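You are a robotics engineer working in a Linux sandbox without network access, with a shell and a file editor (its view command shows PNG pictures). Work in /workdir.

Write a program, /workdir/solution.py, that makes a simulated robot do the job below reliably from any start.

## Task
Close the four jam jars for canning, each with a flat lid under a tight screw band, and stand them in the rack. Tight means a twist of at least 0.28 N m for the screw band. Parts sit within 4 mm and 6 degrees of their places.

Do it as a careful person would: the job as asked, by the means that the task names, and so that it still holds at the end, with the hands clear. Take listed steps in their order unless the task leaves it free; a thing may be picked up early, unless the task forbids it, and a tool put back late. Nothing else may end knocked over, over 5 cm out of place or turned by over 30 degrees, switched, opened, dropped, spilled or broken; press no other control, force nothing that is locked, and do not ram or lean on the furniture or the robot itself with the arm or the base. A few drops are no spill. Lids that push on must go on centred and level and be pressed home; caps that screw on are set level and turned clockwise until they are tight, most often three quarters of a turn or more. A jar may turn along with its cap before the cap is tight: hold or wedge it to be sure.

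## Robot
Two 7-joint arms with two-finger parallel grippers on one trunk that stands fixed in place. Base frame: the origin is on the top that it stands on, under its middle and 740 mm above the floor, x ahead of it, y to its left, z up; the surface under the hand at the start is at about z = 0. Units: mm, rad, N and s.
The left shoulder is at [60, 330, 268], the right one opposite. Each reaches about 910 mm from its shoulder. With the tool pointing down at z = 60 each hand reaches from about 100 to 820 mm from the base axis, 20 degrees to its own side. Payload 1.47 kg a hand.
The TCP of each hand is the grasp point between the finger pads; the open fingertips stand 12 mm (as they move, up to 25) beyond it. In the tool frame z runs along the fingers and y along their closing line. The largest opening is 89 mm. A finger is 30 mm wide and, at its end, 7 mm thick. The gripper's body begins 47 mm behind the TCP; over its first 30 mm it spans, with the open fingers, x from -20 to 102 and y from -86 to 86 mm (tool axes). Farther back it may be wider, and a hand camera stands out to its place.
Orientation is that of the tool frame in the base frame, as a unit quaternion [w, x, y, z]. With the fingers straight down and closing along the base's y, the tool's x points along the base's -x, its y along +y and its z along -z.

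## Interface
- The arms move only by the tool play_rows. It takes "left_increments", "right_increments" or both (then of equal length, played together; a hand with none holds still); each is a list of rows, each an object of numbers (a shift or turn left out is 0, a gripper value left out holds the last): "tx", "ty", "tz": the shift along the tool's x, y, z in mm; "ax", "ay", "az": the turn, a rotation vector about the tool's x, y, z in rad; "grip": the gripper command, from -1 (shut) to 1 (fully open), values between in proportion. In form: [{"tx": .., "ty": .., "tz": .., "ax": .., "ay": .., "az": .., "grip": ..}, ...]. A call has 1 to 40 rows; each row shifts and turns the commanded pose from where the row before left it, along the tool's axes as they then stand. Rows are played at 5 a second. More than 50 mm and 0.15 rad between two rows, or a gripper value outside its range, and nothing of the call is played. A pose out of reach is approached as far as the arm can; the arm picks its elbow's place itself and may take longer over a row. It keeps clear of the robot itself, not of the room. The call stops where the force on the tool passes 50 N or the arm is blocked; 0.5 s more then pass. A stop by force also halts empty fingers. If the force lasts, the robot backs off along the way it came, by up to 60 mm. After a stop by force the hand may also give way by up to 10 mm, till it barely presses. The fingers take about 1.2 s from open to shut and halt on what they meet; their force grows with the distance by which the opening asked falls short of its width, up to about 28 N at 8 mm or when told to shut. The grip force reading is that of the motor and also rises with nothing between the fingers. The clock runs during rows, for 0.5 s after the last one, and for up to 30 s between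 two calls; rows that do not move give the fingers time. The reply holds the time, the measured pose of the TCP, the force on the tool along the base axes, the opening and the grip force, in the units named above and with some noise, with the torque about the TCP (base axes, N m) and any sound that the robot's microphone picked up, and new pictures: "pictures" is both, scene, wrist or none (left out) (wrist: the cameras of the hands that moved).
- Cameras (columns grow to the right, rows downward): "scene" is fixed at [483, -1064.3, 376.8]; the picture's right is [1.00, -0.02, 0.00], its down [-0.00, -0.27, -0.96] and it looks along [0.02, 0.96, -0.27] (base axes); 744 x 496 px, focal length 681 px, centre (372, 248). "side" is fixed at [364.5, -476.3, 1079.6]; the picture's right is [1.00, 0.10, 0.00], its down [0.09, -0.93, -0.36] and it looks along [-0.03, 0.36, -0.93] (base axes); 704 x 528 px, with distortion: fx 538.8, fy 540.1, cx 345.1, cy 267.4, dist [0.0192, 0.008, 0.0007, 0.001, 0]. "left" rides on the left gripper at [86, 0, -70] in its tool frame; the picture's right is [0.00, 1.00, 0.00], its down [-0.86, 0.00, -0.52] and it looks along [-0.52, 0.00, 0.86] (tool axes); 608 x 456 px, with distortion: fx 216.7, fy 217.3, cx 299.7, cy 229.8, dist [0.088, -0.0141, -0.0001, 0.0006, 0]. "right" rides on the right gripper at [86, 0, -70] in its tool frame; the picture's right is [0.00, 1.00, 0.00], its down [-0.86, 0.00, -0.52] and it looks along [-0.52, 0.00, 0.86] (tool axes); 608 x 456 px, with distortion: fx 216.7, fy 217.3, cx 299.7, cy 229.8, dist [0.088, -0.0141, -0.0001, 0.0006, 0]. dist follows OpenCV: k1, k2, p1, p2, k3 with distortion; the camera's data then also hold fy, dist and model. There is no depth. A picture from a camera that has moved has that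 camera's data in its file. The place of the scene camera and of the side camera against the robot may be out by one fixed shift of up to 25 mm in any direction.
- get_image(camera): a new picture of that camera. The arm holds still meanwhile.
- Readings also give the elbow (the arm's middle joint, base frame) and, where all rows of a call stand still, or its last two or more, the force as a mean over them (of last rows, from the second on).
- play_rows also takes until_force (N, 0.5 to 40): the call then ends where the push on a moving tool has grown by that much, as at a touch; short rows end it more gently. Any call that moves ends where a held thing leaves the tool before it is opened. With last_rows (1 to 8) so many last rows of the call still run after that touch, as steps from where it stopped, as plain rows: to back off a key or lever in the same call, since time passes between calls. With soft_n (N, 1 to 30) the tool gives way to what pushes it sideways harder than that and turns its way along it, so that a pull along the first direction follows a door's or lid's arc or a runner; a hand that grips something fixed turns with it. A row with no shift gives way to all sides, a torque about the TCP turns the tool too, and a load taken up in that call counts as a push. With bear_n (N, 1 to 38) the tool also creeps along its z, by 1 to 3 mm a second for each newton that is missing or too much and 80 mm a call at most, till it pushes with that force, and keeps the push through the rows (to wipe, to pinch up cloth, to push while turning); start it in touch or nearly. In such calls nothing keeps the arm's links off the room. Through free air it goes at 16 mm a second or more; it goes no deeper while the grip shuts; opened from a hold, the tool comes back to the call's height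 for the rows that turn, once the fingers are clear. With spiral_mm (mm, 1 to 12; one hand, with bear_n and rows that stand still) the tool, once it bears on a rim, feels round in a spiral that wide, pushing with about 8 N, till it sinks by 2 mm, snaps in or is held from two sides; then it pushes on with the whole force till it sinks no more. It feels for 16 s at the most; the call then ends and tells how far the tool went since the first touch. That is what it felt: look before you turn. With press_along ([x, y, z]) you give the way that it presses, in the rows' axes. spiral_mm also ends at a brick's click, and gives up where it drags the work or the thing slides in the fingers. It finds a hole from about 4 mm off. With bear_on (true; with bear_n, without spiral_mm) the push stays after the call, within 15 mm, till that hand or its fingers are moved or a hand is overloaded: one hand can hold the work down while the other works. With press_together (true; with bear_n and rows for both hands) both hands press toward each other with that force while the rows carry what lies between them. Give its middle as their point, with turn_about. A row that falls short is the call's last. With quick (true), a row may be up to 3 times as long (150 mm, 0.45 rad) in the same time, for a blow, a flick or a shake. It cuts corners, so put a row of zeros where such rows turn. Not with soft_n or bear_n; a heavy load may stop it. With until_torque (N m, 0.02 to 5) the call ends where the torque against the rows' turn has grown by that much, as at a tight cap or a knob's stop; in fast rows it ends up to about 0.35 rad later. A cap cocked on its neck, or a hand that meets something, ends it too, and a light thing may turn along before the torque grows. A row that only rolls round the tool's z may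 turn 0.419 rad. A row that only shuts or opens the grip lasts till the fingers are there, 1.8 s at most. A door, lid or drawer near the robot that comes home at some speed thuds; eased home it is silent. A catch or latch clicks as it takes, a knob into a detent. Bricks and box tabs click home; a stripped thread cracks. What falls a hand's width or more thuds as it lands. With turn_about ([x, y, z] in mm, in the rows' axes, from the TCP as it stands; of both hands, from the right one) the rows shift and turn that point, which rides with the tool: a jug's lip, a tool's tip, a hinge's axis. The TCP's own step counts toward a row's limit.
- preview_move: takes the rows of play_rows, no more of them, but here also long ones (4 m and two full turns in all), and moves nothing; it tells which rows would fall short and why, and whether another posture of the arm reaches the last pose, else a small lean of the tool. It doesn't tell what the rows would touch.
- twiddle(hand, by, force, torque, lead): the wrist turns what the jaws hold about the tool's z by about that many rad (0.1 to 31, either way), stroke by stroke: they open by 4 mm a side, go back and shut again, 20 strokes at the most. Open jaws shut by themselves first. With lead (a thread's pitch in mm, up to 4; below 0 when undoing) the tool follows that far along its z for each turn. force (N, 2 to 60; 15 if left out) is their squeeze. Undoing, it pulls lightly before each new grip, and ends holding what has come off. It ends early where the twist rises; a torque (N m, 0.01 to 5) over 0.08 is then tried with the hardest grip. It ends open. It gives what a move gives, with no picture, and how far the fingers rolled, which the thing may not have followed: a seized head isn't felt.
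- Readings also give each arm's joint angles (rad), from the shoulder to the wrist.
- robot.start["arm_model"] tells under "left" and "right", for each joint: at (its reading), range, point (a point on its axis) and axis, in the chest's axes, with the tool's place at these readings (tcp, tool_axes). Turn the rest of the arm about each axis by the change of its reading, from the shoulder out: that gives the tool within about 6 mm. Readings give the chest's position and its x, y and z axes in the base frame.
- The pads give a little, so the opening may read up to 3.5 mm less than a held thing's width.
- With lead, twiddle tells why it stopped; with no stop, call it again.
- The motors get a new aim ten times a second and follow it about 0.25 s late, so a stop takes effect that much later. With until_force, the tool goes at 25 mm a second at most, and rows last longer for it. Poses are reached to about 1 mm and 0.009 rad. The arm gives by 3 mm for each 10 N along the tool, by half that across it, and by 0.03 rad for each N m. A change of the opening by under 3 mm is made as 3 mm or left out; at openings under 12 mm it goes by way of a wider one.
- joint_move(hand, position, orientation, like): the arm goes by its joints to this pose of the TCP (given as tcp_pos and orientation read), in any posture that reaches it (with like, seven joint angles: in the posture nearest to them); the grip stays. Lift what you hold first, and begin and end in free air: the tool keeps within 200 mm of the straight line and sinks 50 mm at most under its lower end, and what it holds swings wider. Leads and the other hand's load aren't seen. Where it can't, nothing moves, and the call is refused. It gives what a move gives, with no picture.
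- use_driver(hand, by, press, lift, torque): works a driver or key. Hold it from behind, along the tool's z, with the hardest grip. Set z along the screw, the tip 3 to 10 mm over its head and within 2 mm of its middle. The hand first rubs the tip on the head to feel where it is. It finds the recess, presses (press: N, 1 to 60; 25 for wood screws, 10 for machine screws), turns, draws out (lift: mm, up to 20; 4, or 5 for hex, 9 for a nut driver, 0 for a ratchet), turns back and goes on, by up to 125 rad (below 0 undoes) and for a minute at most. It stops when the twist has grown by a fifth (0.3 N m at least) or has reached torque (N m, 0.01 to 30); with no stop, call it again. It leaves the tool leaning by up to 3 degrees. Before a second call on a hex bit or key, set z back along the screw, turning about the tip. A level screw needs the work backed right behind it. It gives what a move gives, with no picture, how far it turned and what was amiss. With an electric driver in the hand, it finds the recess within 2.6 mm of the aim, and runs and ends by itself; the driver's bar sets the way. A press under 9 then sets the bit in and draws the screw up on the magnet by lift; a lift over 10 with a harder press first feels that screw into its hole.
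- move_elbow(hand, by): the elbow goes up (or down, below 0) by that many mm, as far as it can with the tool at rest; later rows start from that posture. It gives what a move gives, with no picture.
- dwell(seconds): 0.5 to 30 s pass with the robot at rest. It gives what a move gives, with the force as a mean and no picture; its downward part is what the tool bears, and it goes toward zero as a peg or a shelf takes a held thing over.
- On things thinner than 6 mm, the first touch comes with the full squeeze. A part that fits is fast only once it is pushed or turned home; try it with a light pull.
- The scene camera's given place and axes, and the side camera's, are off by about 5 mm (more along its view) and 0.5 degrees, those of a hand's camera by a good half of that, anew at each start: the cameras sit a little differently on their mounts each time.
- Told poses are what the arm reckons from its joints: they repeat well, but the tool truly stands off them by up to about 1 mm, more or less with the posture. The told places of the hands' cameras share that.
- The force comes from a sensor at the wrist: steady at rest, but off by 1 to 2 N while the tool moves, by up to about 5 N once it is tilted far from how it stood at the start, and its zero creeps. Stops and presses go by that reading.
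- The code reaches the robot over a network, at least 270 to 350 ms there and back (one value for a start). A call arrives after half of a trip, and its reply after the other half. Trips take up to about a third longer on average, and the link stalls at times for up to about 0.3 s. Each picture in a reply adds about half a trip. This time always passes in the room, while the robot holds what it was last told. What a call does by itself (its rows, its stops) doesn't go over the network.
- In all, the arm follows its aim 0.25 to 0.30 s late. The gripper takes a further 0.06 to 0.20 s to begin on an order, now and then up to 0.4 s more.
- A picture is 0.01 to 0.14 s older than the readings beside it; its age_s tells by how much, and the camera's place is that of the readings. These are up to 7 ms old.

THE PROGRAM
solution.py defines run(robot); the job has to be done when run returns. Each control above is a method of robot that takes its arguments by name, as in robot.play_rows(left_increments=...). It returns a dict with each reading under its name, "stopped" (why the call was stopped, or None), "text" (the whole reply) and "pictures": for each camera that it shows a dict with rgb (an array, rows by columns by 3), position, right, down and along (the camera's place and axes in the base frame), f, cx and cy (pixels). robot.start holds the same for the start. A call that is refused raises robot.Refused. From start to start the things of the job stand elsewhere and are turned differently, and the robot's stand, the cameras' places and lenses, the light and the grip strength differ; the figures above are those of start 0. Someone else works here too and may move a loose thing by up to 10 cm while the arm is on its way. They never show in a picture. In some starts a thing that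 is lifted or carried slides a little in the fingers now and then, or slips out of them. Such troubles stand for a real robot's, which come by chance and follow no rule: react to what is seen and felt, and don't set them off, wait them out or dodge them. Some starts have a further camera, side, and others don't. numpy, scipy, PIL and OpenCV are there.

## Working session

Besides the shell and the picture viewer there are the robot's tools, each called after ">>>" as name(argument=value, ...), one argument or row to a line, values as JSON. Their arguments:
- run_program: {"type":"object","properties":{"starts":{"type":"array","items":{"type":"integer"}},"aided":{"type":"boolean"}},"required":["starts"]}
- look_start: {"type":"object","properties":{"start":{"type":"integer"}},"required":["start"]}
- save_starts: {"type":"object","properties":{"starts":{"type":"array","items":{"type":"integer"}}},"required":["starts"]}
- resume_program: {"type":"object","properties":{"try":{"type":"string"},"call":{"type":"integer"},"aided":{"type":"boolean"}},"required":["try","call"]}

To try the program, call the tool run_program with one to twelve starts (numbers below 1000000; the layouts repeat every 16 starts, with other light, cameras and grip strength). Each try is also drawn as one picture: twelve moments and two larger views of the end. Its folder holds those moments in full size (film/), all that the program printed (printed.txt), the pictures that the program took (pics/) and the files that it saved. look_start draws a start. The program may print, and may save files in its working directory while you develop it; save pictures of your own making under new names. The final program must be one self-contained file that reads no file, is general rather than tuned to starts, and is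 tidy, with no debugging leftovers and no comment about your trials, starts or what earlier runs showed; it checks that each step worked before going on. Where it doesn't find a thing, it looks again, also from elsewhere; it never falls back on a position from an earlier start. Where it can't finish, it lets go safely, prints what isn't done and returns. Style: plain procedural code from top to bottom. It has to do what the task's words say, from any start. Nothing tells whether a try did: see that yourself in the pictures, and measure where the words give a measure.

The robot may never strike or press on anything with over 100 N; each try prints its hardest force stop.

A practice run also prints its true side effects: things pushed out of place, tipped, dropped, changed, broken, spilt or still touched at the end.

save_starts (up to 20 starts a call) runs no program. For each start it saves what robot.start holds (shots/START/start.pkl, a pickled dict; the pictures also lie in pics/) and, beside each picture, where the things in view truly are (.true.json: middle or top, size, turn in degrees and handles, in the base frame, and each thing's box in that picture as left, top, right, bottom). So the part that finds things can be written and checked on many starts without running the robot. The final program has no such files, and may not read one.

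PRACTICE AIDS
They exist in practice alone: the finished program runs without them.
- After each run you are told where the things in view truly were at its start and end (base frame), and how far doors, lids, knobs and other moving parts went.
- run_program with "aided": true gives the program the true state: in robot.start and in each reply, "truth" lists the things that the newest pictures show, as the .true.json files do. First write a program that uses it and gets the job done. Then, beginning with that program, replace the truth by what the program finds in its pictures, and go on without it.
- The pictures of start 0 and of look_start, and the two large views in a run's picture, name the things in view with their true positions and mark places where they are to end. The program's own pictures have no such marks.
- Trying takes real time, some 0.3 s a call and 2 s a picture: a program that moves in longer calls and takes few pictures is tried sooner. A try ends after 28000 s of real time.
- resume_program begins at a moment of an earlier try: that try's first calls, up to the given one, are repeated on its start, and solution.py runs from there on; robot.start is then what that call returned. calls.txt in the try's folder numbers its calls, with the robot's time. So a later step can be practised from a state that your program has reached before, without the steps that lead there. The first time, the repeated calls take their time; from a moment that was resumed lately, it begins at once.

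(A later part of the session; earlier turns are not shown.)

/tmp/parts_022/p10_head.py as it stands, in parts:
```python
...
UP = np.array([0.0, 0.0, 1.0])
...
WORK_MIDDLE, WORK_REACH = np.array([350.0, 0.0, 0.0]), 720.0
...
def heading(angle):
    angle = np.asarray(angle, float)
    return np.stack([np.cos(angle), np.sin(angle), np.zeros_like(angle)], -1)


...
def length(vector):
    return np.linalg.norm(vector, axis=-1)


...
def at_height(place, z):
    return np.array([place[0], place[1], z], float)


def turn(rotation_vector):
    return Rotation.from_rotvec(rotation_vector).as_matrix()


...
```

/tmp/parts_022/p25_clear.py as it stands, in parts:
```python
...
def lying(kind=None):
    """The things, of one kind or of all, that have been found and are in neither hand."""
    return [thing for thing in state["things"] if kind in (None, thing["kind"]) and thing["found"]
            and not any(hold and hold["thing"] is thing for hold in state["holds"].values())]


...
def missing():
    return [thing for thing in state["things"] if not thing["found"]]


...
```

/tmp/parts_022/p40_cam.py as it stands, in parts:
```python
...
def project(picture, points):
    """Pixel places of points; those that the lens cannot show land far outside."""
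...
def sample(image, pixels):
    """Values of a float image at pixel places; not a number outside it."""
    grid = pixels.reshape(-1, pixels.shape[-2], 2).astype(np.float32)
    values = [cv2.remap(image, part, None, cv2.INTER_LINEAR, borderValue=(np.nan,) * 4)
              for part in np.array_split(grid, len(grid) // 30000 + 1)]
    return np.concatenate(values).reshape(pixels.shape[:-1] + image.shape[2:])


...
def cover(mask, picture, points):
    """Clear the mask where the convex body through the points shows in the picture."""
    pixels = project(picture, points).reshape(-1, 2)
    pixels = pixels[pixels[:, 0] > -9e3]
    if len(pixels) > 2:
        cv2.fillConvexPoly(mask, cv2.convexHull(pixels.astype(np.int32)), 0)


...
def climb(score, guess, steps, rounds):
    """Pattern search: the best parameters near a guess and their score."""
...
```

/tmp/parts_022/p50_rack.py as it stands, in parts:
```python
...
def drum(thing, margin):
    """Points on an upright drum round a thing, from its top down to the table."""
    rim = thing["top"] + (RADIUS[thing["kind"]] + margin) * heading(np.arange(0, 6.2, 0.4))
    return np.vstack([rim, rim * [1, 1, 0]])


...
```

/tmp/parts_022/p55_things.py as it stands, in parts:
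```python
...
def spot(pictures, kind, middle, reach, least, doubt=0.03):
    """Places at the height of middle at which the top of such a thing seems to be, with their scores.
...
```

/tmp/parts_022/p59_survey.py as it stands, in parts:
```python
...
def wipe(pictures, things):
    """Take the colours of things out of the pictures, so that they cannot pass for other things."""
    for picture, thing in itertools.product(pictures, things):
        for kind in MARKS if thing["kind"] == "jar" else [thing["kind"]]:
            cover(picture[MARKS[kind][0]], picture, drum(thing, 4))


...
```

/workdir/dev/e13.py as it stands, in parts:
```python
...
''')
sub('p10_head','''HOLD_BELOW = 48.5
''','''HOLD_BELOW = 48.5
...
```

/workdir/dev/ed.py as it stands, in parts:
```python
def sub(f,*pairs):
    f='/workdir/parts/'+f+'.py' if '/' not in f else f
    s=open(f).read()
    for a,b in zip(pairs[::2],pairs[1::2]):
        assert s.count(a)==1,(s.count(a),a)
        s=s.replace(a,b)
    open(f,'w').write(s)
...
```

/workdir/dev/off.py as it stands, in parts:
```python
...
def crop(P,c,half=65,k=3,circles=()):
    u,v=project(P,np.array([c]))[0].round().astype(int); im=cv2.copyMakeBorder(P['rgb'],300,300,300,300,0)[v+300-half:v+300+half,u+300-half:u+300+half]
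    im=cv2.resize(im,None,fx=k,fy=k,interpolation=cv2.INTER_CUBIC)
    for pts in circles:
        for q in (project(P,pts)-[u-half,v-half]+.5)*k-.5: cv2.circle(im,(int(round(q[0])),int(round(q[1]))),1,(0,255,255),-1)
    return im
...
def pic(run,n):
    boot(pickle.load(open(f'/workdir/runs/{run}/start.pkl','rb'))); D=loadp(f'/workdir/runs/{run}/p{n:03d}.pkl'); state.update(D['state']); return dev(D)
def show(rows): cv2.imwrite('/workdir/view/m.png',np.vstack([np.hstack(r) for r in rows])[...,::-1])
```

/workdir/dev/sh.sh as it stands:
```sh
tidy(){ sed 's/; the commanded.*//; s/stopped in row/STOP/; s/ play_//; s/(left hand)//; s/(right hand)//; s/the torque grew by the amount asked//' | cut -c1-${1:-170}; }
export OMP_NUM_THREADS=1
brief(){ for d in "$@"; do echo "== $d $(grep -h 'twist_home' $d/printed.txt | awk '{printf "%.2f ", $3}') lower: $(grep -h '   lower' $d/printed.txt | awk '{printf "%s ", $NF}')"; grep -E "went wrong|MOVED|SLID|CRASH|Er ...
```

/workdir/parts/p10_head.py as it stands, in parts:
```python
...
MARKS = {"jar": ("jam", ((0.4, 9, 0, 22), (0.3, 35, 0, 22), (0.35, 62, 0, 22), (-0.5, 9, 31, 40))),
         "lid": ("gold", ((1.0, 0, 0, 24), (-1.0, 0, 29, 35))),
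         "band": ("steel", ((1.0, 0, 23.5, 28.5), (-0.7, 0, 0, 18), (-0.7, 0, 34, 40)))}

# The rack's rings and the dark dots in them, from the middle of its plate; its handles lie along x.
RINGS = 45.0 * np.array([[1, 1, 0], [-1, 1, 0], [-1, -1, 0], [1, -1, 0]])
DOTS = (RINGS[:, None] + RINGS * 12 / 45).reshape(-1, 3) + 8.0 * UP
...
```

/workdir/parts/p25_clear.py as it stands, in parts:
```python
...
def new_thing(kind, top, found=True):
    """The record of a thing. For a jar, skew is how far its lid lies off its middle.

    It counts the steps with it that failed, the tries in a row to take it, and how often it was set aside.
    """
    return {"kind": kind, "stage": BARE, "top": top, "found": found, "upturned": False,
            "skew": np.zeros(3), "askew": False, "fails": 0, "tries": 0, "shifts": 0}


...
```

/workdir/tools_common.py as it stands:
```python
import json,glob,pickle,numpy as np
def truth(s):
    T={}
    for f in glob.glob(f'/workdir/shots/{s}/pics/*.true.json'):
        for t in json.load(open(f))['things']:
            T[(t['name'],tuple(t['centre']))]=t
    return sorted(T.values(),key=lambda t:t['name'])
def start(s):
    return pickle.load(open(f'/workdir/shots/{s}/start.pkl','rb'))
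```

View /workdir/runs/023_start134/film.png

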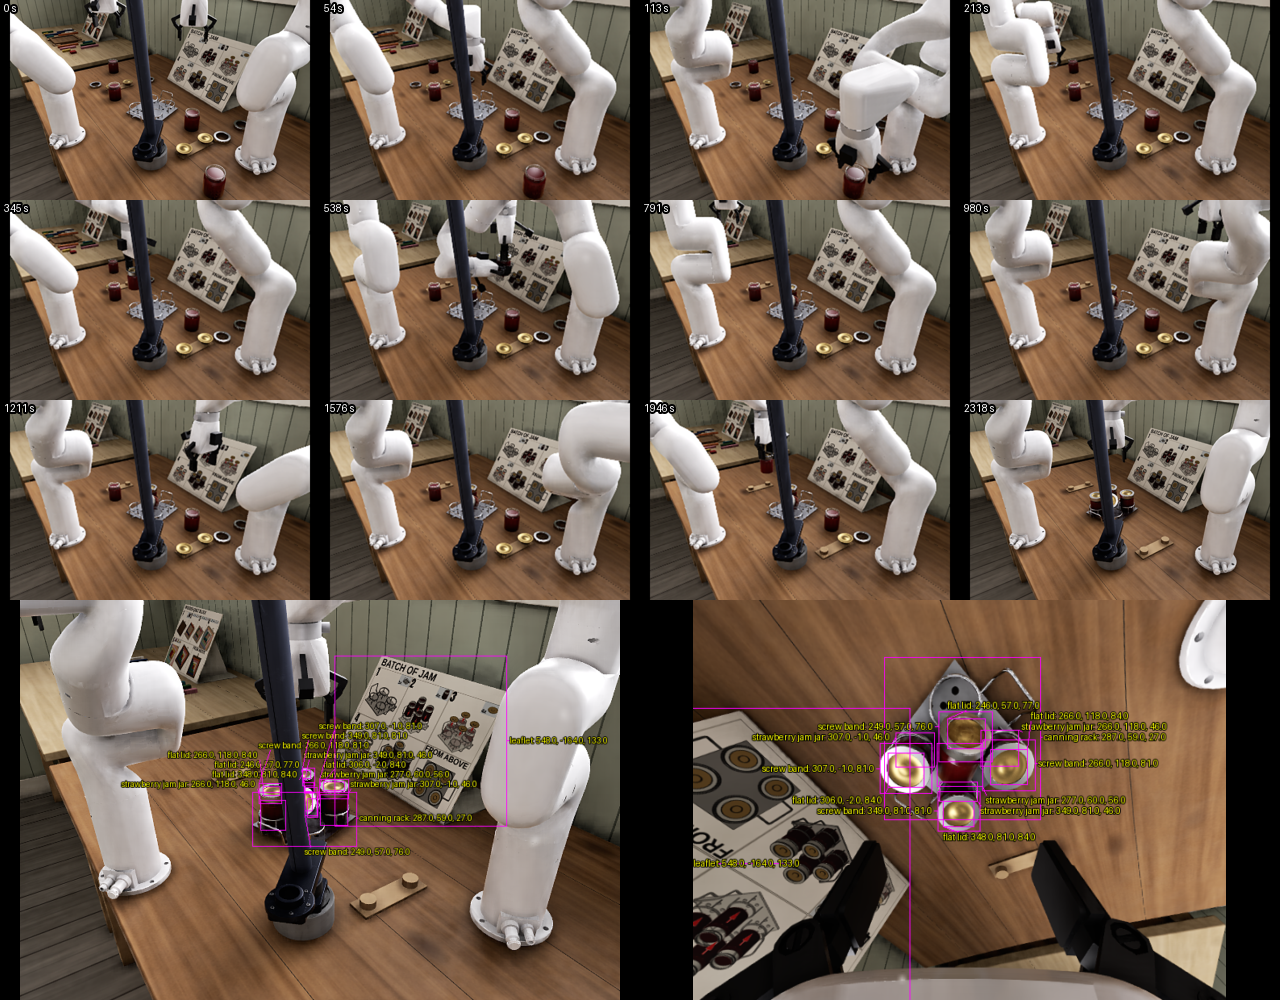

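```bash
cd /workdir; sed -n '235,240p;268,330p' runs/023_start134/printed.txt | cut -c1-175; grep -n SLID runs/023_start134/printed.txt
```

```text
  [200] l play_ x9 force6 t=404.9 p=[594.1, 143.8, 22.1] yaw=-20 F=[0.1, 0.7, 0.6] Tz=0.01 w=76.0  
  [201] l play_ grip-1.00 t=407.2 p=[594.1, 143.8, 22.6] yaw=-20 F=[0.05, 0.6, 0.51] Tz=0.01 w=59.6  
  [202] l play_ x6 t=409.3 p=[593.9, 144.2, 134.6] yaw=-20 F=[0.0, 0.5, 0.4] Tz=0.01 w=59.6  
RUN_BAND_DOWN left jar[688.5 379.1  78.3] (real 778)
  [203] l joint t=411.5 p=[646.5, 213.2, 129.0] yaw=32 F=[-0.1, 0.6, 0.3] Tz=0.01 w=59.6  
  [204] l joint t=413.4 p=[687.1, 281.3, 128.3] yaw=82 F=[-0.1, 0.5, 0.5] Tz=0.01 w=59.2  
  [227] l joint t=464.8 p=[546.0, 60.9, 230.3] yaw=-19 F=[0.1, 0.6, -1.9] Tz=0.01 w=59.6  
  [228] l joint t=466.7 p=[487.9, 9.4, 236.8] yaw=13 F=[0.1, 0.6, -2.2] Tz=0.0 w=59.6  
  [229] l joint t=468.5 p=[425.9, -31.2, 243.0] yaw=46 F=[0.3, 0.4, -2.0] Tz=0.01 w=59.6  
  [230] l joint t=470.4 p=[360.2, -60.1, 248.3] yaw=79 F=[0.3, 0.4, -2.1] Tz=0.01 w=59.6  {'QERR': [-0.15, -0.0, 0.16, 0.0, -0.01, -0.0, 0.0]}
  [231] r joint t=474.1 p=[102.8, -507.8, 505.5] yaw=-36 F=[2.3, 0.3, -0.7] Tz=-0.02 w=88.4  
  [232] r joint t=476.5 p=[270.5, -332.7, 494.6] yaw=45 F=[1.3, 0.2, -0.3] Tz=-0.07 w=88.4  
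  [233] r joint t=478.6 p=[289.0, -271.6, 556.5] yaw=58 F=[0.3, 0.4, -0.3] Tz=0.0 w=88.4  
  [234] r joint t=480.8 p=[104.8, -86.6, 601.4] yaw=138 F=[-0.1, 0.5, 0.2] Tz=0.0 w=88.4  {'QERR': [-0.08, 0.0, 0.02, -0.0, 0.04, -0.02, -0.04]}
  [235] r joint t=482.5 p=[195.0, -2.2, 357.9] yaw=137 F=[0.3, 0.5, 0.4] Tz=-0.03 w=88.4  
  [236] r joint t=484.4 p=[307.1, 2.0, 203.5] yaw=129 F=[2.3, 1.3, 1.3] Tz=-0.36 w=88.4  
  [238] l joint t=486.0 p=[360.2, -60.0, 248.4] yaw=79 F=[0.1, 0.4, -2.1] Tz=0.01 w=59.6  {'QERR': [-0.15, -0.0, 0.16, 0.0, -0.01, -0.0, -0.0]}
  [240] picture p037 left
   hold [-2.7 -0.7  8.7] by [-2.7 -0.7  0.2] lean 0.009 []
  [241] l play_ x1 t=488.2 p=[361.6, -57.7, 248.6] yaw=79 F=[-0.1, 0.5, -2.1] Tz=0.01 w=59.6  
  [242] l dwell t=489.5 p=[361.5, -57.8, 248.6] yaw=79 F=[-0.07, 0.46, -2.06] Tz=0.01 w=59.6  
  [243] l dwell t=490.9 p=[361.5, -57.8, 248.6] yaw=79 F=[-0.07, 0.46, -2.08] Tz=0.01 w=59.6  
  [244] r play_ x16 force6 t=495.0 p=[355.0, -53.7, 192.2] yaw=129 F=[2.4, 1.6, 1.2] Tz=-0.39 w=88.4  
  [245] r play_ grip-1.00 t=497.4 p=[354.7, -53.4, 191.9] yaw=130 F=[3.08, 2.9, 1.65] Tz=-0.35 w=57.6  
GRIP_ANEW left 6 (real 994)
  [246] l play_ grip0.71 t=498.9 p=[361.5, -57.7, 248.4] yaw=79 F=[-0.59, -0.33, -0.35] Tz=0.01 w=76.0  
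  [247] l play_ x1 t=500.0 p=[361.1, -60.6, 248.4] yaw=79 F=[-0.1, 0.4, 0.5] Tz=0.01 w=76.0  
  [248] l play_ grip-1.00 t=502.3 p=[360.9, -60.6, 248.2] yaw=79 F=[-0.38, 0.5, 0.68] Tz=0.03 w=59.6  
TWIST_HOME left 0.01 (real 1007)
  [249] l play_ x40 torque0.15 t=511.2 p=[361.3, -60.9, 247.5] yaw=-4 F=[1.5, -1.4, 0.3] Tz=0.05 w=59.6  
  [250] l play_ x40 torque0.15 t=520.6 p=[360.6, -61.5, 246.3] yaw=-82 F=[-0.2, -0.1, 0.3] Tz=-0.11 w=59.6 stopped in row 39 (left hand): the torque grew by the amount asked; 
  [251] l play_ x2 t=521.9 p=[360.6, -61.6, 246.3] yaw=-82 F=[-0.1, -1.1, 0.5] Tz=0.19 w=59.6  
  [252] l dwell t=523.2 p=[360.5, -61.5, 246.4] yaw=-82 F=[-0.41, -0.36, 0.56] Tz=0.25 w=59.6  
  [253] l dwell t=524.6 p=[360.5, -61.5, 246.4] yaw=-82 F=[-0.33, -0.25, 0.55] Tz=0.19 w=59.6  
  [254] l play_ x2 t=525.9 p=[360.5, -61.6, 246.3] yaw=-83 F=[-0.6, 0.1, 0.4] Tz=0.39 w=59.6  
  [255] l dwell t=527.2 p=[360.5, -61.6, 246.3] yaw=-83 F=[-0.43, 0.04, 0.46] Tz=0.33 w=59.6  
  [256] l dwell t=528.5 p=[360.5, -61.6, 246.3] yaw=-84 F=[-0.35, 0.13, 0.47] Tz=0.24 w=59.6  
  [257] l play_ x2 t=529.9 p=[360.5, -61.7, 246.3] yaw=-84 F=[-0.5, -0.3, 0.3] Tz=0.46 w=59.6  
  [258] l dwell t=531.2 p=[360.4, -61.6, 246.3] yaw=-84 F=[-0.35, -0.07, 0.38] Tz=0.39 w=59.6  
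  [259] l dwell t=532.5 p=[360.4, -61.6, 246.3] yaw=-84 F=[-0.3, 0.06, 0.4] Tz=0.36 w=59.6  
  [260] l play_ x2 t=533.8 p=[360.4, -61.7, 246.3] yaw=-86 F=[-0.4, -0.3, 0.3] Tz=0.58 w=59.6  
  [261] l dwell t=535.2 p=[360.4, -61.7, 246.3] yaw=-86 F=[-0.48, -0.16, 0.35] Tz=0.45 w=59.2  
  [262] l dwell t=536.6 p=[360.4, -61.6, 246.3] yaw=-86 F=[-0.42, -0.04, 0.37] Tz=0.57 w=59.6  
   -> twist_home 0.5233333333333333
  [263] r play_ grip1.00 t=538.3 p=[355.0, -54.1, 191.6] yaw=132 F=[2.05, 1.53, 0.69] Tz=-0.31 w=88.4  
  [264] r play_ x6 t=540.4 p=[306.0, 3.3, 204.3] yaw=132 F=[2.2, 1.4, 1.2] Tz=-0.36 w=88.4  
STOW left 1 (real 1156)
  [265] r joint t=543.9 p=[218.3, -51.9, 305.7] yaw=158 F=[1.8, 1.2, 0.9] Tz=-0.28 w=88.4  
  [266] r joint t=545.2 p=[174.8, -9.6, 324.8] yaw=118 F=[1.0, 0.7, 0.5] Tz=-0.1 w=88.4  
  [267] r joint t=547.1 p=[213.1, -140.2, 318.0] yaw=102 F=[0.3, 0.2, 0.2] Tz=0.01 w=88.4  
  [268] r joint t=549.0 p=[246.1, -349.6, 349.0] yaw=50 F=[2.3, 0.4, 0.0] Tz=-0.24 w=88.4  
  [269] r joint t=551.0 p=[172.9, -410.2, 324.3] yaw=13 F=[2.2, 0.6, -0.4] Tz=0.13 w=88.4  
  [270] r joint t=552.8 p=[164.7, -483.5, 360.2] yaw=-36 F=[0.9, 0.7, -0.4] Tz=0.09 w=88.4  
  [271] r joint t=554.6 p=[98.5, -556.9, 420.6] yaw=-80 F=[0.0, -0.1, -0.7] Tz=0.03 w=88.4  
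  [272] l joint t=556.1 p=[325.7, 7.3, 260.3] yaw=-76 F=[0.0, 0.3, -2.2] Tz=-0.01 w=59.6  
  [273] l joint t=557.5 p=[288.8, 73.5, 260.2] yaw=-66 F=[0.0, 0.6, 0.5] Tz=-0.02 w=56.4  {'heard': 'thud'}
TROUBLE in stow the jar slipped in the left hand
A step went wrong: the jar slipped in the left hand
MAKE_SAFE (real 1208)
  [274] l dwell t=558.9 p=[289.1, 73.6, 258.7] yaw=-66 F=[-0.06, 0.34, 0.33] Tz=-0.01 w=0.0  
  [275] l play_ grip-1.00 t=559.5 p=[289.1, 73.6, 258.7] yaw=-66 F=[-0.06, 0.33, 0.31] Tz=-0.02 w=0.0 stopped in row 1 (left hand): the held thing left the tool; the commanded
NOTE_DROPPED left (real 1211)
  [276] l play_ grip0.71 t=561.6 p=[289.1, 73.7, 258.6] yaw=-66 F=[-0.05, 0.31, 0.32] Tz=-0.01 w=75.6  
SURVEY 0 (real 1213)
  [277] l joint t=564.3 p=[235.3, 478.0, 419.9] yaw=40 F=[-0.1, 0.3, 0.2] Tz=0.0 w=75.6  
  [278] r joint t=566.3 p=[99.3, -446.6, 470.7] yaw=-80 F=[0.3, 0.3, -0.4] Tz=0.03 w=88.4  
  [279] r joint t=569.7 p=[318.0, -220.6, 399.9] yaw=-103 F=[0.3, 0.1, 0.0] Tz=0.03 w=88.4  
  [280] r joint t=572.4 p=[289.3, 73.0, 250.2] yaw=-66 F=[0.3, 0.0, -0.3] Tz=0.03 w=88.4  
  [281] picture p038 right
135:   SLID [-0.1 -1.2  1. ] by [-0.4 -1.2 -7.6] lean -0.003 []
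243:   SLID [ 0.3 -1.2  1. ] by [ 0.6 -1.2 -7.1] lean -0.030 []
944:   SLID [ 1.3 -0.3 15.5] by [ 0.5 -0.3 -1.3] lean -0.307 []
```

```bash
cd /workdir; cat parts/p40_cam.py parts/p55_things.py parts/p58_look.py
```

```text
# ---------------------------------------------------------------- pictures

def project(picture, points):
    """Pixel places of points; those that the lens cannot show land far outside."""
    local = (points - picture["position"]) @ picture["axes"]
    depth = np.maximum(local[..., 2], 1e-6)
    x, y = local[..., 0] / depth, local[..., 1] / depth
    square = x * x + y * y
    k1, k2, p1, p2, k3 = picture.get("dist", np.zeros(5))
    gain = 1 + square * (k1 + square * (k2 + square * k3))
    column = picture["cx"] + picture["f"] * (x * gain + 2 * p1 * x * y + p2 * (square + 2 * x * x))
    row = picture["cy"] + picture["fy"] * (y * gain + 2 * p2 * x * y + p1 * (square + 2 * y * y))
    return np.where((square < 3.5)[..., None], np.stack([column, row], -1), -1e4)


def sample(image, pixels):
    """Values of a float image at pixel places; not a number outside it."""
    grid = pixels.reshape(-1, pixels.shape[-2], 2).astype(np.float32)
    values = [cv2.remap(image, part, None, cv2.INTER_LINEAR, borderValue=(np.nan,) * 4)
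              for part in np.array_split(grid, len(grid) // 30000 + 1)]
    return np.concatenate(values).reshape(pixels.shape[:-1] + image.shape[2:])


def ramp(values, zero, one):
    return np.clip((values - zero) / (one - zero), 0, 1)


def cover(mask, picture, points):
    """Clear the mask where the convex body through the points shows in the picture."""
    pixels = project(picture, points).reshape(-1, 2)
    pixels = pixels[pixels[:, 0] > -9e3]
    if len(pixels) > 2:
        cv2.fillConvexPoly(mask, cv2.convexHull(pixels.astype(np.int32)), 0)


def clear_of_robot(picture):
    """Mask of the pixels that show neither the robot nor what it holds."""
    mask = np.ones(picture["rgb"].shape[:2], np.uint8)
    bodies = [(state["post"][:, 1:4], state["post"][:, 4])]
    for hand in HANDS:
        middles, radii, links = balls_now(hand)
        bodies.append((middles[0], radii))
        cover(mask, picture, middles[0, links == 8])
    rays = np.array([ray for ray in itertools.product((-1, 0, 1), repeat=3) if any(ray)], float)
    rays /= length(rays)[:, None]
    for middles, radii in bodies:
        for middle, radius in zip(middles, radii):
            if length(middle - picture["position"]) > radius + 25:
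                cover(mask, picture, middle + (1.05 * radius + 3) * rays)
    return mask


def hues(picture):
    """How much redder, yellower, warmer and lighter than the table's wood each pixel is."""
    r, g, b = np.log(picture["tones"]).transpose(2, 0, 1)
    return r - g, 2 * g - r - b, r - b, g.copy()


def develop(raw, camera):
    """A picture with its colours as ratios to those of the table's wood, and with maps of the things' colours."""
    picture = dict(raw, camera=camera, fy=raw.get("fy", raw["f"]))
    picture["told"] = (np.array(raw["position"]), np.stack([raw["right"], raw["down"], raw["along"]], 1))
    remount(picture, state["mounts"].get(camera, np.zeros(6)))
    picture["clear"] = clear_of_robot(picture)
    logs = np.log(cv2.GaussianBlur(raw["rgb"].astype(np.float32), (0, 0), 0.7) + 6)
    across = np.stack(np.meshgrid(np.arange(50, 750, 10), np.arange(-400, 400, 10), [0]), -1)[:, :, 0]
    table = sample(np.dstack([logs, picture["clear"]]), project(picture, across)).reshape(-1, 4)
    table = table[table[:, 3] == 1, :3]
    if len(table) < 100:
        table = logs[picture["clear"] > 0]
    red, blue = table[:, 0] - table[:, 1], table[:, 2] - table[:, 1]
    brown = (red > 0.14) & (red < 0.65) & (blue < -0.08)
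    picture["tones"] = np.exp(logs - np.median(table[brown] if brown.sum() > 30 else table, 0))
    red, yellow, warm, light = hues(picture)
    picture.update(gold=ramp(yellow, 0.08, 0.18) * ramp(red, 0.02, -0.04), jam=ramp(yellow, -0.12, -0.25),
                   steel=ramp(warm, -0.2, -0.5) * ramp(np.abs(yellow + 0.03), 0.19, 0.1) * ramp(light, -0.7, -0.2))
    return picture


def remount(picture, mount):
    """Correct the camera's told place by a shift and a turn in its own axes."""
    position, axes = picture["told"]
    picture["position"] = position + axes @ mount[:3]
    picture["axes"] = axes @ turn(mount[3:])


def masked(picture, image):
    return np.where(picture["clear"] > 0, image, np.nan).astype(np.float32)


def patch(middle, reach, cell):
    """A level square grid of points."""
    steps = np.arange(-reach, reach + cell / 2, cell)
    return middle + np.stack(np.meshgrid(steps, steps, [0.0]), -1)[:, :, 0]


def ring_mean(values, inner, outer):
    """For each cell of a grid, the mean over a ring round it; not a number where much of the ring is unseen."""
    radii = length(patch(0, int(outer), 1))
    ring = ((radii >= inner) & (radii <= outer)).astype(np.float32)
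    total, seen = (cv2.filter2D(layer.astype(np.float32), -1, ring / ring.sum(), borderType=cv2.BORDER_CONSTANT)
                   for layer in (np.nan_to_num(values), np.isfinite(values)))
    return total / np.where(seen > 0.7, seen, np.nan)


def peaks(scores, least, spacing):
    """Cells of a grid whose score is the best far around, the highest first."""
    scores = np.nan_to_num(scores) + 1e-6 * chance.random(scores.shape)
    cells = np.argwhere((scores > least) & (scores == ndimage.maximum_filter(scores, 2 * int(spacing) + 1)))
    return sorted(map(tuple, cells), key=lambda cell: -scores[cell])


def placed(poses, points):
    """Points of a body set down at each of the poses (x, y, yaw)."""
    x, y, yaw = np.moveaxis(np.asarray(poses, float)[..., None], -2, 0)
    u, v, w = points.T
    return np.stack([x + u * np.cos(yaw) - v * np.sin(yaw), y + u * np.sin(yaw) + v * np.cos(yaw), w + 0 * x], -1)


def climb(score, guess, steps, rounds):
    """Pattern search: the best parameters near a guess and their score."""
    pattern = np.array(list(itertools.product((0, -1, 1), repeat=len(steps)))) * steps
    for _ in range(8 * rounds):
        scores = score(guess + pattern)
        guess = guess + pattern[scores.argmax()]
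        if scores.argmax() == 0:
            pattern, rounds = pattern / 2, rounds - 1
            if rounds == 0:
                break
    return guess, scores.max()


# ---------------------------------------------------------------- jars, lids and bands

def edge_points(picture, rims, top, axes, reach):
    """Rays to the sharpest edges near a thing's expected rims, each with its rim's radius and depth."""
    spokes = heading(np.arange(0, 2 * np.pi, 0.08)) @ axes.T
    facing = (spokes * (picture["position"] - top - rims[0][1] * spokes)).sum(1) > 0
    steps, found = np.arange(-reach, reach + 0.01, 0.1), []
    for mix, radius, near, far in rims:
        depths = np.where(facing, near, far)
        points = top - depths[:, None, None] * axes[:, 2] + (radius + steps)[:, None] * spokes[:, None]
        profiles = sample(picture["tones"], project(picture, points)) @ mix
        falls = np.nan_to_num(-ndimage.gaussian_filter1d(profiles, 5, order=1, mode="nearest"))
        rays = points[np.arange(len(spokes)), falls.argmax(1)] - picture["position"]
        found.append(np.column_stack([rays, np.full(len(rays), radius), depths])[falls.max(1) > 0.003])
    return np.vstack(found), len(rims) * len(spokes)


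def trace(picture, aspect, top, axes=np.eye(3), free=2):
    """Fit a thing's rims to a picture: its top, its axes and the share of the rims that fits.

    The first so many of x, y, z, the tilt about y and the tilt about x are free.
    """
    def errors(change):
        change = np.pad(change, (0, 5 - free))
        normal = (axes @ turn([change[4], change[3], 0]))[:, 2]
        middles = top + axes @ change[:3] - edges[:, 4:] * normal - picture["position"]
        return length(edges[:, :3] * (middles @ normal / (edges[:, :3] @ normal))[:, None] - middles) - edges[:, 3]

    for reach in (5.5, 3.0, 2.0):
        edges, count = edge_points(picture, RIMS[aspect], top, axes, reach)
        if len(edges) < count / 4:
            return top, axes, 0.0
        fit = least_squares(errors, np.zeros(free), loss="cauchy", f_scale=reach / 7, x_scale=[1, 1, 1, 0.03, 0.03][:free])
        change = np.pad(fit.x, (0, 5 - free))
        top, axes = top + axes @ change[:3], axes @ turn([change[4], change[3], 0])
    return top, axes, (np.abs(fit.fun) < 0.7).sum() / count


def spot(pictures, kind, middle, reach, least, doubt=0.03):
    """Places at the height of middle at which the top of such a thing seems to be, with their scores.

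    Steep views count most; where the views add up to less than doubt, the score is lowered.
    """
    cell, (colour, rings) = 3.0 if reach > 300 else 1.5, MARKS[kind]
    grid = patch(middle, reach, cell)
    total, weights = np.zeros((2, *grid.shape[:2]))
    for picture in pictures:
        image, rays = masked(picture, picture[colour]), picture["position"] - grid
        layers = {depth: sample(image, project(picture, grid - depth * UP)) for depth in {ring[1] for ring in rings}}
        scores = sum(share * ring_mean(layers[depth], inner / cell, outer / cell) for share, depth, inner, outer in rings)
        steepness = np.isfinite(scores) * (rays[..., 2] / length(rays)) ** 4
        total, weights = total + steepness * np.nan_to_num(scores), weights + steepness
    scores = total / np.maximum(weights, doubt)
    return [(grid[cell], scores[cell]) for cell in peaks(scores, least, 30 / cell)]


# ---------------------------------------------------------------- looking closely

def snap(hand):
    picture = develop(call("get_image", camera=hand)["pictures"][hand], hand)
    if state["leaflet"] is not None:
        hide_leaflet(picture)
    return picture


def face(thing):
    """The kind of part that a thing shows from above."""
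    return ("jar", "lid", "band")[min(thing["stage"], BANDED)] if thing["kind"] == "jar" else thing["kind"]


def check_hold(hand, picture):
    """Measure how a held lid or band sits in the fingers. False where it has tilted much in them."""
    hold, place, tool = state["holds"][hand], place_of(hand), axes_of(hand)
    kind, up = face(hold["thing"]), tool @ tool_down(0.0, hold["lean"])[2]
    known, level = place + tool @ hold["offset"], np.stack([np.cross(tool[:, 1], up), tool[:, 1], up], 1)
    aspect = "held lid" if kind == "lid" else kind
    fits = [trace(picture, aspect, known, level, 4)]
    if fits[0][2] < SURE[kind] + 0.25:
        fits += [trace(picture, aspect, known + level @ [x, 0, z], level @ turn([0, tilt, 0]), 4)
                 for x, z, tilt in itertools.product((-8, 0, 8), (-5, 0), (-0.2, 0, 0.2))]
    top, axes, share = max(fits, key=lambda fit: fit[2])
    if share < SURE[kind] or (top - place) @ tool[:, 2] > tip_length(hold["width"]) + 3:
        return True
    tilt, sunk = np.arcsin(axes[:, 2] @ level[:, 0]) - SEEMING_TILT[kind], (known - top) @ up
    if hold["lean"] > 0.3 or kind == "lid" and abs(tilt) < 0.05 and abs(sunk) < 2.5:
        top, tilt = trace(picture, aspect, top + sunk * up, level)[0], 0.0
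    hold.update(offset=(top - place) @ tool, lean=hold["lean"] - tilt)
    return abs(tilt) < 0.1


def follow_things(picture, middle, target):
    """Note which of the things in a picture have been moved. False where one has."""
    calm = True
    for kind, z in {(face(thing), thing["top"][2]) for thing in lying() if thing["stage"] != RACKED}:
        places = [place for place, _ in spot([picture], kind, at_height(middle, z), 240, 0.68)]
        gone = [thing for thing in lying() if (face(thing), thing["top"][2]) == (kind, z)
                and all(apart(thing["top"], place) > (22 if kind == "jar" else 10) for place in places)]
        for thing in sorted(gone, key=lambda thing: thing is not target):
            strays = [place for place in places if apart(place, thing["top"]) < 125
                      and all(apart(place, other["top"]) > 45 for other in lying() if other is not thing)]
            for top, _, share in (trace(picture, kind, place) for place in strays):
                if share > SURE[kind]:
                    calm &= apart(top, thing["top"]) < 8
                    thing["top"] = top
                    break
    return calm


def move_rack(pose):
    state.update(rack=pose, rack_found=True)
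    for jar in racked():
        jar["top"] = ring_top(jar["ring"])


def follow_rack(picture, wanted):
    """Note where the rack stands. False where it has been moved."""
    hide_jars(picture)
    fit = fit_rack(picture, state["rack"], 210)
    shift = fit and apart(placed(fit["pose"], RINGS), placed(state["rack"], RINGS)).max()
    if not fit or len(fit["numbers"]) < (7 if not wanted else 3 if shift < 8 else 4):
        if wanted:
            state["rack_found"] = False
            raise Trouble("the rack is not where it was")
        return True
    if wanted or shift > 8:
        move_rack(fit["pose"])
    return shift < 8


def pinpoint(picture, thing):
    """Measure from close by where a thing lies and which way up. False where it is well off the place known so far."""
    kind, known = face(thing), thing["top"]
    marks = [place for z in {known[2], *levels(thing)}
             for place, _ in spot([picture], kind, at_height(known, z), 60, 0.55) if apart(place, known) < 28]
    aspects = [kind] if thing["kind"] == "jar" else [kind, "upturned " + kind]
    top, _, share, aspect = max(((*trace(picture, aspect, guess), aspect) for aspect in aspects for guess in [known] + marks),
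                                key=lambda fit: fit[2])
    if kind != "jar":
        other, _, other_share = trace(picture, aspect, top, free=5)
        if other_share > max(share + 0.2, 0.7):
            top, share = at_height(other, max(other[2], HEIGHT[kind])), other_share
    if share < SURE[kind] - 0.15 * any(apart(place, top) < 5 for place in marks):
        thing["found"] = False
        raise Trouble(f"the {thing['kind']} is not where it was")
    thing.update(top=top, upturned=aspect != kind)
    return length(top - known) < 8


def look(hand, target):
    """Take a picture, and measure the hand's load and the target in it. False where anything has moved much."""
    picture, hold = snap(hand), state["holds"][hand]
    calm = not hold or face(hold["thing"]) == "jar" or hold["thing"]["upturned"] or check_hold(hand, picture)
    calm &= follow_things(picture, place_of(hand), target)
    if isinstance(target, dict):
        calm &= pinpoint(picture, target)
    return follow_rack(picture, target == "rack") and calm
```

```bash
cd /workdir; cat parts/p59_survey.py
```

```text
# ---------------------------------------------------------------- looking around

def handiest(place):
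    return sorted(HANDS, key=lambda hand: abs(apart(place, state["arms"][hand]["shoulder"]) - 450))


def toward(hand, place, z):
    """The point at a height that lies as nearly above a place as the hand gets with ease."""
    shoulder = state["arms"][hand]["shoulder"]
    reach = np.clip(apart(place, shoulder), 320, 740 - 0.85 * z)
    return at_height(shoulder + reach * heading(bearing(place - shoulder)), z)


def look_around(hand, place, rolls):
    """Pictures from a place, with the camera turned from outward by each of the rolls that it can reach."""
    rest(OTHER[hand])
    hold, pictures = state["holds"][hand], []
    for roll in sorted(rolls, reverse=bool(joints(hand)[6] * MIRROR[hand] < 0)):
        yaws = bearing(place - state["arms"][hand]["shoulder"]) + roll + np.array([0, 0.4, -0.4])
        axes = np.array([tool_down(yaw, hold["lean"] if hold else 0.0, yaw) for yaw in yaws])
        ways = ways_through(hand, [(np.tile(place, (3, 1)), axes, opening_of(hand), hold)], balls_now(OTHER[hand]))
        ways = sorted((way for way in ways if way["room"] > 8), key=lambda way: way["cost"] + 5 * (way["choice"] > 0))
        if ways and travel(hand, ways[0]["postures"][0]):
            pictures.append(snap(hand))
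    return pictures


def learn_room():
    """Find the leaflet and the wall, with the hands only raised and turned on the spot. Gives the pictures."""
    first = [develop(raw, camera) for camera, raw in state["robot"].start["pictures"].items() if camera != "side"]
    pictures = []
    for hand in HANDS:
        call("move_elbow", hand=hand, by=300)
        rise(hand, 360, 40)
    for hand in HANDS:
        for roll in sorted((-2.1, 0.0, 2.1), reverse=bool(joints(hand)[6] > 0)):
            postures = np.linspace(joints(hand), [*joints(hand)[:6], roll], 12)
            if ball_gap(*arm_balls(hand, postures, opening_of(hand))[:2], *balls_now(OTHER[hand])[:2]).min() > 2 * ARM_GAP:
                screw(hand, MIRROR[hand] * (roll - postures[0, 6]), 0.0, 0.3, np.zeros(3))
                pictures.append(snap(hand))
    state["leaflet"] = find_leaflet(first + pictures)
    for picture in first + pictures:
        hide_leaflet(picture)
    state["wall"] = find_wall(first + pictures, state["leaflet"])
    state["rests"] = {hand: find_rest(hand) for hand in HANDS}
    return pictures


def find_rack(pictures):
    """Note the rack's pose from the picture that shows most of its dots, where one shows enough."""
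    for picture in pictures:
        if "rack" not in picture:
            picture["rack"] = (fit_rack(picture, at_height(picture["position"], 0), 450) if state["rack"] is None
                               else fit_rack(picture, state["rack"], 260))
    fits = sorted((picture["rack"] for picture in pictures if picture["rack"]), key=lambda fit: -len(fit["numbers"]))
    if fits and len(fits[0]["numbers"]) >= max(9 - 2 * len(racked()), 4):
        move_rack(fits[0]["pose"] if racked() else turn_to_handles(pictures, fits[0]["pose"]))


def calibrate(hand):
    """Measure how a hand's camera sits on its mount, from views of the rack from all sides. Gives the pictures."""
    for z in (150, 220, 320):
        pictures = look_around(hand, toward(hand, state["rack"], z), (-2.35, -0.8, 0.8, 2.35))
        fits = [fit for fit in (fit_rack(picture, state["rack"], 210) for picture in pictures)
                if fit and len(fit["numbers"]) >= 7]
        if len(fits) >= 3:
            mount, pose, error = fit_mount(fits)
            if error < 0.6 and length(mount[:3]) < 15:
                state["mounts"][hand] = mount
                move_rack(turn_to_handles(pictures, pose))
                return pictures
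    raise Trouble(f"the {hand} camera's views of the rack do not agree")


def levels(thing):
    """The heights at which a thing's top may be found; the last one is that on the bare table."""
    if thing["kind"] == "jar":
        return (JAR_TOPS[thing["stage"]],)
    return (LID_ON_STAND, HEIGHT["lid"]) if thing["kind"] == "lid" else (HEIGHT["band"],)


def wipe(pictures, things):
    """Take the colours of things out of the pictures, so that they cannot pass for other things."""
    for picture, thing in itertools.product(pictures, things):
        for kind in MARKS if thing["kind"] == "jar" else [thing["kind"]]:
            cover(picture[MARKS[kind][0]], picture, drum(thing, 4))


def take_stock(pictures):
    """Give the missing things the places at which the pictures show their like, the plainest first."""
    (normal, distance), least = state["wall"], 0.62 - 0.05 * min(state["searches"], SEARCHES)
    for picture in pictures:
        remount(picture, state["mounts"][picture["camera"]])
    wipe(pictures, lying())
    sightings = [(score, kind, top) for kind, z in {(face(thing), z) for thing in missing() for z in levels(thing)}
                 for top, score in spot(pictures, kind, at_height(WORK_MIDDLE, z), WORK_REACH, least, 0.3)
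                 if top @ normal < distance]
    for _, kind, top in sorted(sightings, key=lambda sighting: -sighting[0]):
        alike = [thing for thing in missing() if face(thing) == kind and top[2] in levels(thing)]
        if (alike and all(apart(top, thing["top"]) > 35 for thing in lying())
                and any(apart(place, top) < 10 for place, _ in spot(pictures, kind, top, 54, least - 0.07, 0.3))):
            thing = min(alike, key=lambda thing: apart(thing["top"], top))
            thing.update(top=top, found=True)
            wipe(pictures, [thing])
            if top[2] == LID_ON_STAND:
                state["stands"].append((at_height(top, LID_ON_STAND - HEIGHT["lid"]), 28))
            else:
                state["footprints"].append(top)


def survey(pictures):
    """Look from one place after another, first near what has got lost, till the rack and all the things are found."""
    lost = [thing["top"] for thing in missing() if thing["top"].any()]
    if state["rack"] is not None and not state["rack_found"]:
        lost.insert(0, state["rack"])
    lookouts = [(hand, toward(hand, place, 250)) for place in lost for hand in handiest(place)]
    if state["searches"] < SEARCHES:
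        lookouts += [(hand, np.array([x, -MIRROR[hand] * y, 330.0 - 40 * state["searches"]]))
                     for x, y in LOOKOUTS for hand in HANDS]
    for hand, place in lookouts:
        if (missing() or not state["rack_found"]) and not state["holds"][OTHER[hand]]:
            pictures = pictures[-18:] + look_around(hand, place, (-2.2, 0.0, 2.2))
            if not state["rack_found"]:
                find_rack(pictures)
            if state["rack"] is not None:
                for camera in HANDS:
                    pictures += [] if camera in state["mounts"] else calibrate(camera)
                take_stock(pictures)
    state["searches"] = state["searches"] + 1 if missing() or not state["rack_found"] else 0
    if state["rack"] is None:
        raise Trouble("the rack is not to be seen")


def search_again():
    """Have the table searched once more. A jar that does not show as it should may have lost its topmost part."""
    for jar in missing():
        if jar["stage"] in (LIDDED, BANDED):
            jar["stage"] -= 1
            state["things"].append(new_thing(NEXT_PART[jar["stage"]], jar["top"], False))
    survey([])


def check_rack():
    """Take a last look at the jars in the rack."""
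    unseen = racked()
    for hand in handiest(state["rack"]):
        if unseen:
            pictures = look_around(hand, toward(hand, state["rack"], 240), (0.0, 2.4))
            sightings = spot(pictures, "band", at_height(state["rack"], JAR_TOPS[RACKED]), 150, 0.6)
            unseen = [jar for jar in unseen if all(apart(top, jar["top"]) > 8 for top, _ in sightings)]
    for jar in unseen:
        jar.update(stage=TIGHTENED, found=False)
    if unseen:
        raise Trouble("not all jars are seen in their rings")
```

```bash
cd /workdir/dev
cp -r ../parts /tmp/parts_023; source sh.sh; grep -n "def drum" -A14 ../parts/*.py | cut -c1-170; cat > t_f0.py <<'EOF'
from off import *
rows=[[],[]]
for n in (38,39,40,41,42):
    P=pic('023_start134',n); c=np.array([277,60,56.])
    rows[0].append(crop(P,c,50,3))
    Q=dict(P); Q['rgb']=(255*np.dstack([P['jam'],P['gold'],P['steel']])*P['clear'][...,None]).astype(np.uint8); rows[1].append(crop(Q,c,50,3))
show(rows)
EOF
python t_f0.py
```

```text
../parts/p50_rack.py:8:def drum(thing, margin):
../parts/p50_rack.py-9-    """Points on an upright drum round a thing, from its top down to the table."""
../parts/p50_rack.py-10-    rim = thing["top"] + (RADIUS[thing["kind"]] + margin) * heading(np.arange(0, 6.2, 0.4))
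../parts/p50_rack.py-11-    return np.vstack([rim, rim * [1, 1, 0]])
../parts/p50_rack.py-12-
../parts/p50_rack.py-13-
../parts/p50_rack.py-14-def hide_jars(picture):
../parts/p50_rack.py-15-    """Keep the jars, which may stand in front of the rack's dots, out of the search for these."""
../parts/p50_rack.py-16-    for jar in lying("jar"):
../parts/p50_rack.py-17-        cover(picture["clear"], picture, drum(jar, 1.5))
../parts/p50_rack.py-18-
../parts/p50_rack.py-19-
../parts/p50_rack.py-20-def find_dots(picture, middle, reach):
../parts/p50_rack.py-21-    """Places, at the height of the rack's plate, of dark dots on steel."""
../parts/p50_rack.py-22-    grid = patch(at_height(middle, DOTS[0, 2]), reach, 1.0)
```

View /workdir/view/m.png

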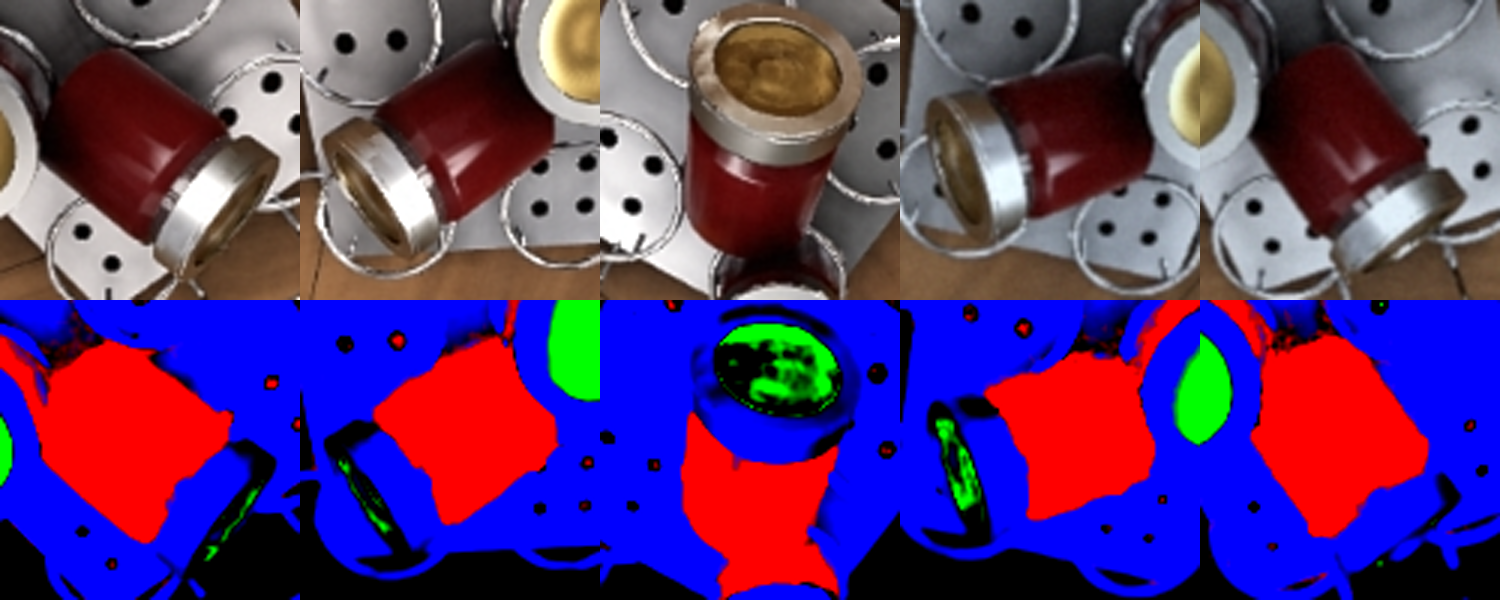

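```bash
cd /workdir/dev; source sh.sh; cat > e15.py <<'EOF'
from ed import *
sub('p10_head','''
# The rack's rings''','''# The outline of a closed jar as lines between points (radius, height above its middle), each
# with how much jam, gold, steel and any colour at all speak for the jar where that line shows.
JAR_MIDDLE = 40.0
OUTLINE = (((0, 40), (22, 40), (-0.5, 0.7, -0.3, 0.0)), ((22, 40), (30, 40), (-0.4, 0.0, 0.3, -0.2)),
           ((30, 40), (30, 25), (-0.4, 0.0, 0.3, -0.2)), ((25, 24), (29, 18), (1.0, 0.0, 0.0, -0.5)),
           ((29, 18), (29, -38), (1.0, 0.0, 0.0, -0.5)), ((29, -38), (0, -41), (1.0, 0.0, 0.0, -0.5)))

# The rack's rings''',
'''         "lid": ("gold",''','''         "fallen jar": ("jam", ((1.0, 0, 0, 20), (-0.5, 0, 55, 65))),
         "lid": ("gold",''')
sub('p25_clear','"found": found, "upturned": False,','"tilt": np.zeros(3), "found": found, "upturned": False,')
open('/workdir/parts/p55_things.py','a').write('''

def jar_skin():
    """Points on a closed jar, their normals as long as the area round them, and what the colours count there."""
    rows = []
    for a, b, votes in OUTLINE:
        ends = np.linspace(a, b, int(length(np.subtract(a, b)) / 6) + 2)
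        for (radius, z), (wider, higher) in zip((ends[1:] + ends[:-1]) / 2, np.diff(ends, axis=0)):
            rows += [(*(radius * spoke + z * UP), *(radius * np.pi / 9 * (wider * UP - higher * spoke)), *votes)
                     for spoke in heading(np.arange(18) * np.pi / 9 + z)]
    return np.split(np.array(rows), [3, 6], 1)


def fit_fallen(pictures, jar, guesses, steps):
    """Fit a closed jar that may lie any way to the colours in pictures: its top, its tilt and how well that fits.

    Each guess is a place for its middle and a tilt about x and y.
    """
    def votes_for(poses, votes):
        axes = turn(np.pad(poses[:, 3:], ((0, 0), (0, 1)))).transpose(0, 2, 1)
        skin, total = poses[:, None, :3] + points @ axes, 0
        for picture, colours in zip(pictures, maps):
            rays = picture["position"] - skin
            sizes = (normals @ axes * rays).sum(2).clip(0) / length(rays) ** 3
            total += (sizes * np.nansum(sample(colours, project(picture, skin)) * votes, 2)).sum(1)
        return total

    (points, normals, votes), maps = jar_skin(), []
    for picture in pictures:
        seen = picture["clear"].astype(np.float32)
        for other in lying("jar"):
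            if other is not jar:
                cover(seen, picture, drum(other, 4))
        maps.append(cv2.blur(np.dstack([seen * picture[colour] for colour in ("jam", "gold", "steel")] + [seen]), (3, 3)))
    pose, score = max((climb(lambda poses: votes_for(poses, votes), guess, steps, 4)
                       for guess in guesses[np.argsort(-votes_for(guesses, votes))[:3]]), key=lambda fit: fit[1])
    tilt = np.append(pose[3:], 0)
    return pose[:3] + JAR_MIDDLE * turn(tilt)[:, 2], tilt, score / (votes_for(pose[None], [0, 0, 0, 1])[0] + 0.005)
''')
EOF
python e15.py; cat > t_f1.py <<'EOF'
from off import *
def find(Ps,jar):
    wipe(Ps,lying()); t=time.time()
    for place,sc in spot(Ps,"fallen jar",at_height(WORK_MIDDLE,40),WORK_REACH,0.5,0.3):
        guesses=np.array([(*at_height(place,z),*(a*heading(w)[:2])) for z in (29,45,60) for a in (0.4,1.0,1.57) for w in np.arange(0,6.2,0.52)])
        top,tilt,q=fit_fallen(sorted(Ps,key=lambda P:length(P['position']-place))[:8],jar,guesses,[5,5,5,.15,.15])
        print('  ',place,round(sc,2),top,turn(tilt)[:,2],round(q,2),round(time.time()-t,1))
print('true top ~[243.8 56.6 78.5] axis',np.array([-31,-3,21])/37.6)
for ns in ([38,39,40],[41,42,43],[38,39,40,41,42,43],[44,45,46],[47,48,49],range(44,60)):
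    Ps=[pic('023_start134',n) for n in ns]; print(list(ns)); find(Ps,missing()[0])
print('upright, unwiped'); Ps=[pic('023_start134',n) for n in range(38,50)]
for j in lying('jar'): j['found']=False
find(Ps,None)
EOF
python t_f1.py
```

```text
true top ~[243.8 56.6 78.5] axis [-0.82 -0.08  0.56]
[38, 39, 40]
   [293.  51.  40.] 0.91 [284.79  14.33  41.95] [-0.08 -0.99 -0.06] 0.22 1.9
   [ 494. -162.   40.] 0.56 [ 476.44 -156.39   23.08] [-0.8  -0.42 -0.43] 0.02 3.4
[41, 42, 43]
   [293.  51.  40.] 0.92 [285.5   13.68  41.29] [-0.06 -1.    0.07] 0.23 1.3
[38, 39, 40, 41, 42, 43]
   [293.  51.  40.] 0.91 [286.    13.03  41.08] [-0.05 -1.    0.07] 0.23 3.2
   [ 542. -111.   40.] 0.71 [520.16 -92.09  14.72] [ 0.09  0.8  -0.59] 0.0 7.0
   [ 497. -120.   40.] 0.64 [ 497.38 -162.32   89.65] [-0.32 -0.45  0.83] -0.0 11.2
[44, 45, 46]
   [299.  51.  40.] 0.9 [292.31  12.97  42.09] [-0.03 -0.98  0.19] 0.19 1.6
   [ 494. -123.   40.] 0.68 [ 502.68 -157.9   -13.8 ] [-0.77 -0.14 -0.63] -0.03 3.7
[47, 48, 49]
   [278.  42.  40.] 0.9 [239.64  63.22  78.99] [-0.85  0.08  0.52] 0.23 1.9
   [ 494. -126.   40.] 0.64 [ 476.13 -145.03   22.13] [-0.63 -0.48 -0.61] -0.04 3.5
   [545. -96.  40.] 0.6 [539.97 -59.53  37.13] [0.06 0.91 0.41] -0.06 4.9
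[44, 45, 46, 47, 48, 49, 50, 51, 52, 53, 54, 55, 56, 57, 58, 59]
   [290.  51.  40.] 0.8 [315.88  14.55  30.04] [ 0.38 -0.9   0.23] 0.17 5.2
   [ 497. -123.   40.] 0.63 [ 501.08 -164.87   37.6 ] [-0.05 -0.91 -0.42] -0.07 9.7
upright, unwiped
   [ 188. -117.   40.] 0.99 [ 164.7  -156.12   41.55] [-0.58 -0.79  0.19] 0.25 5.2
   [374. 255.  40.] 0.99 [394.78 303.98  29.76] [ 0.41  0.91 -0.01] 0.32 9.4
   [302.  57.  40.] 0.94 [345.02  78.53  85.79] [0.72 0.23 0.66] 0.27 15.0
   [ 497. -123.   40.] 0.64 [ 467.75 -134.76   25.55] [-0.84 -0.14 -0.52] -0.02 18.9
   [ 542. -105.   40.] 0.53 [544.15 -67.81  49.68] [ 0.62  0.77 -0.15] -0.0 24.0
```

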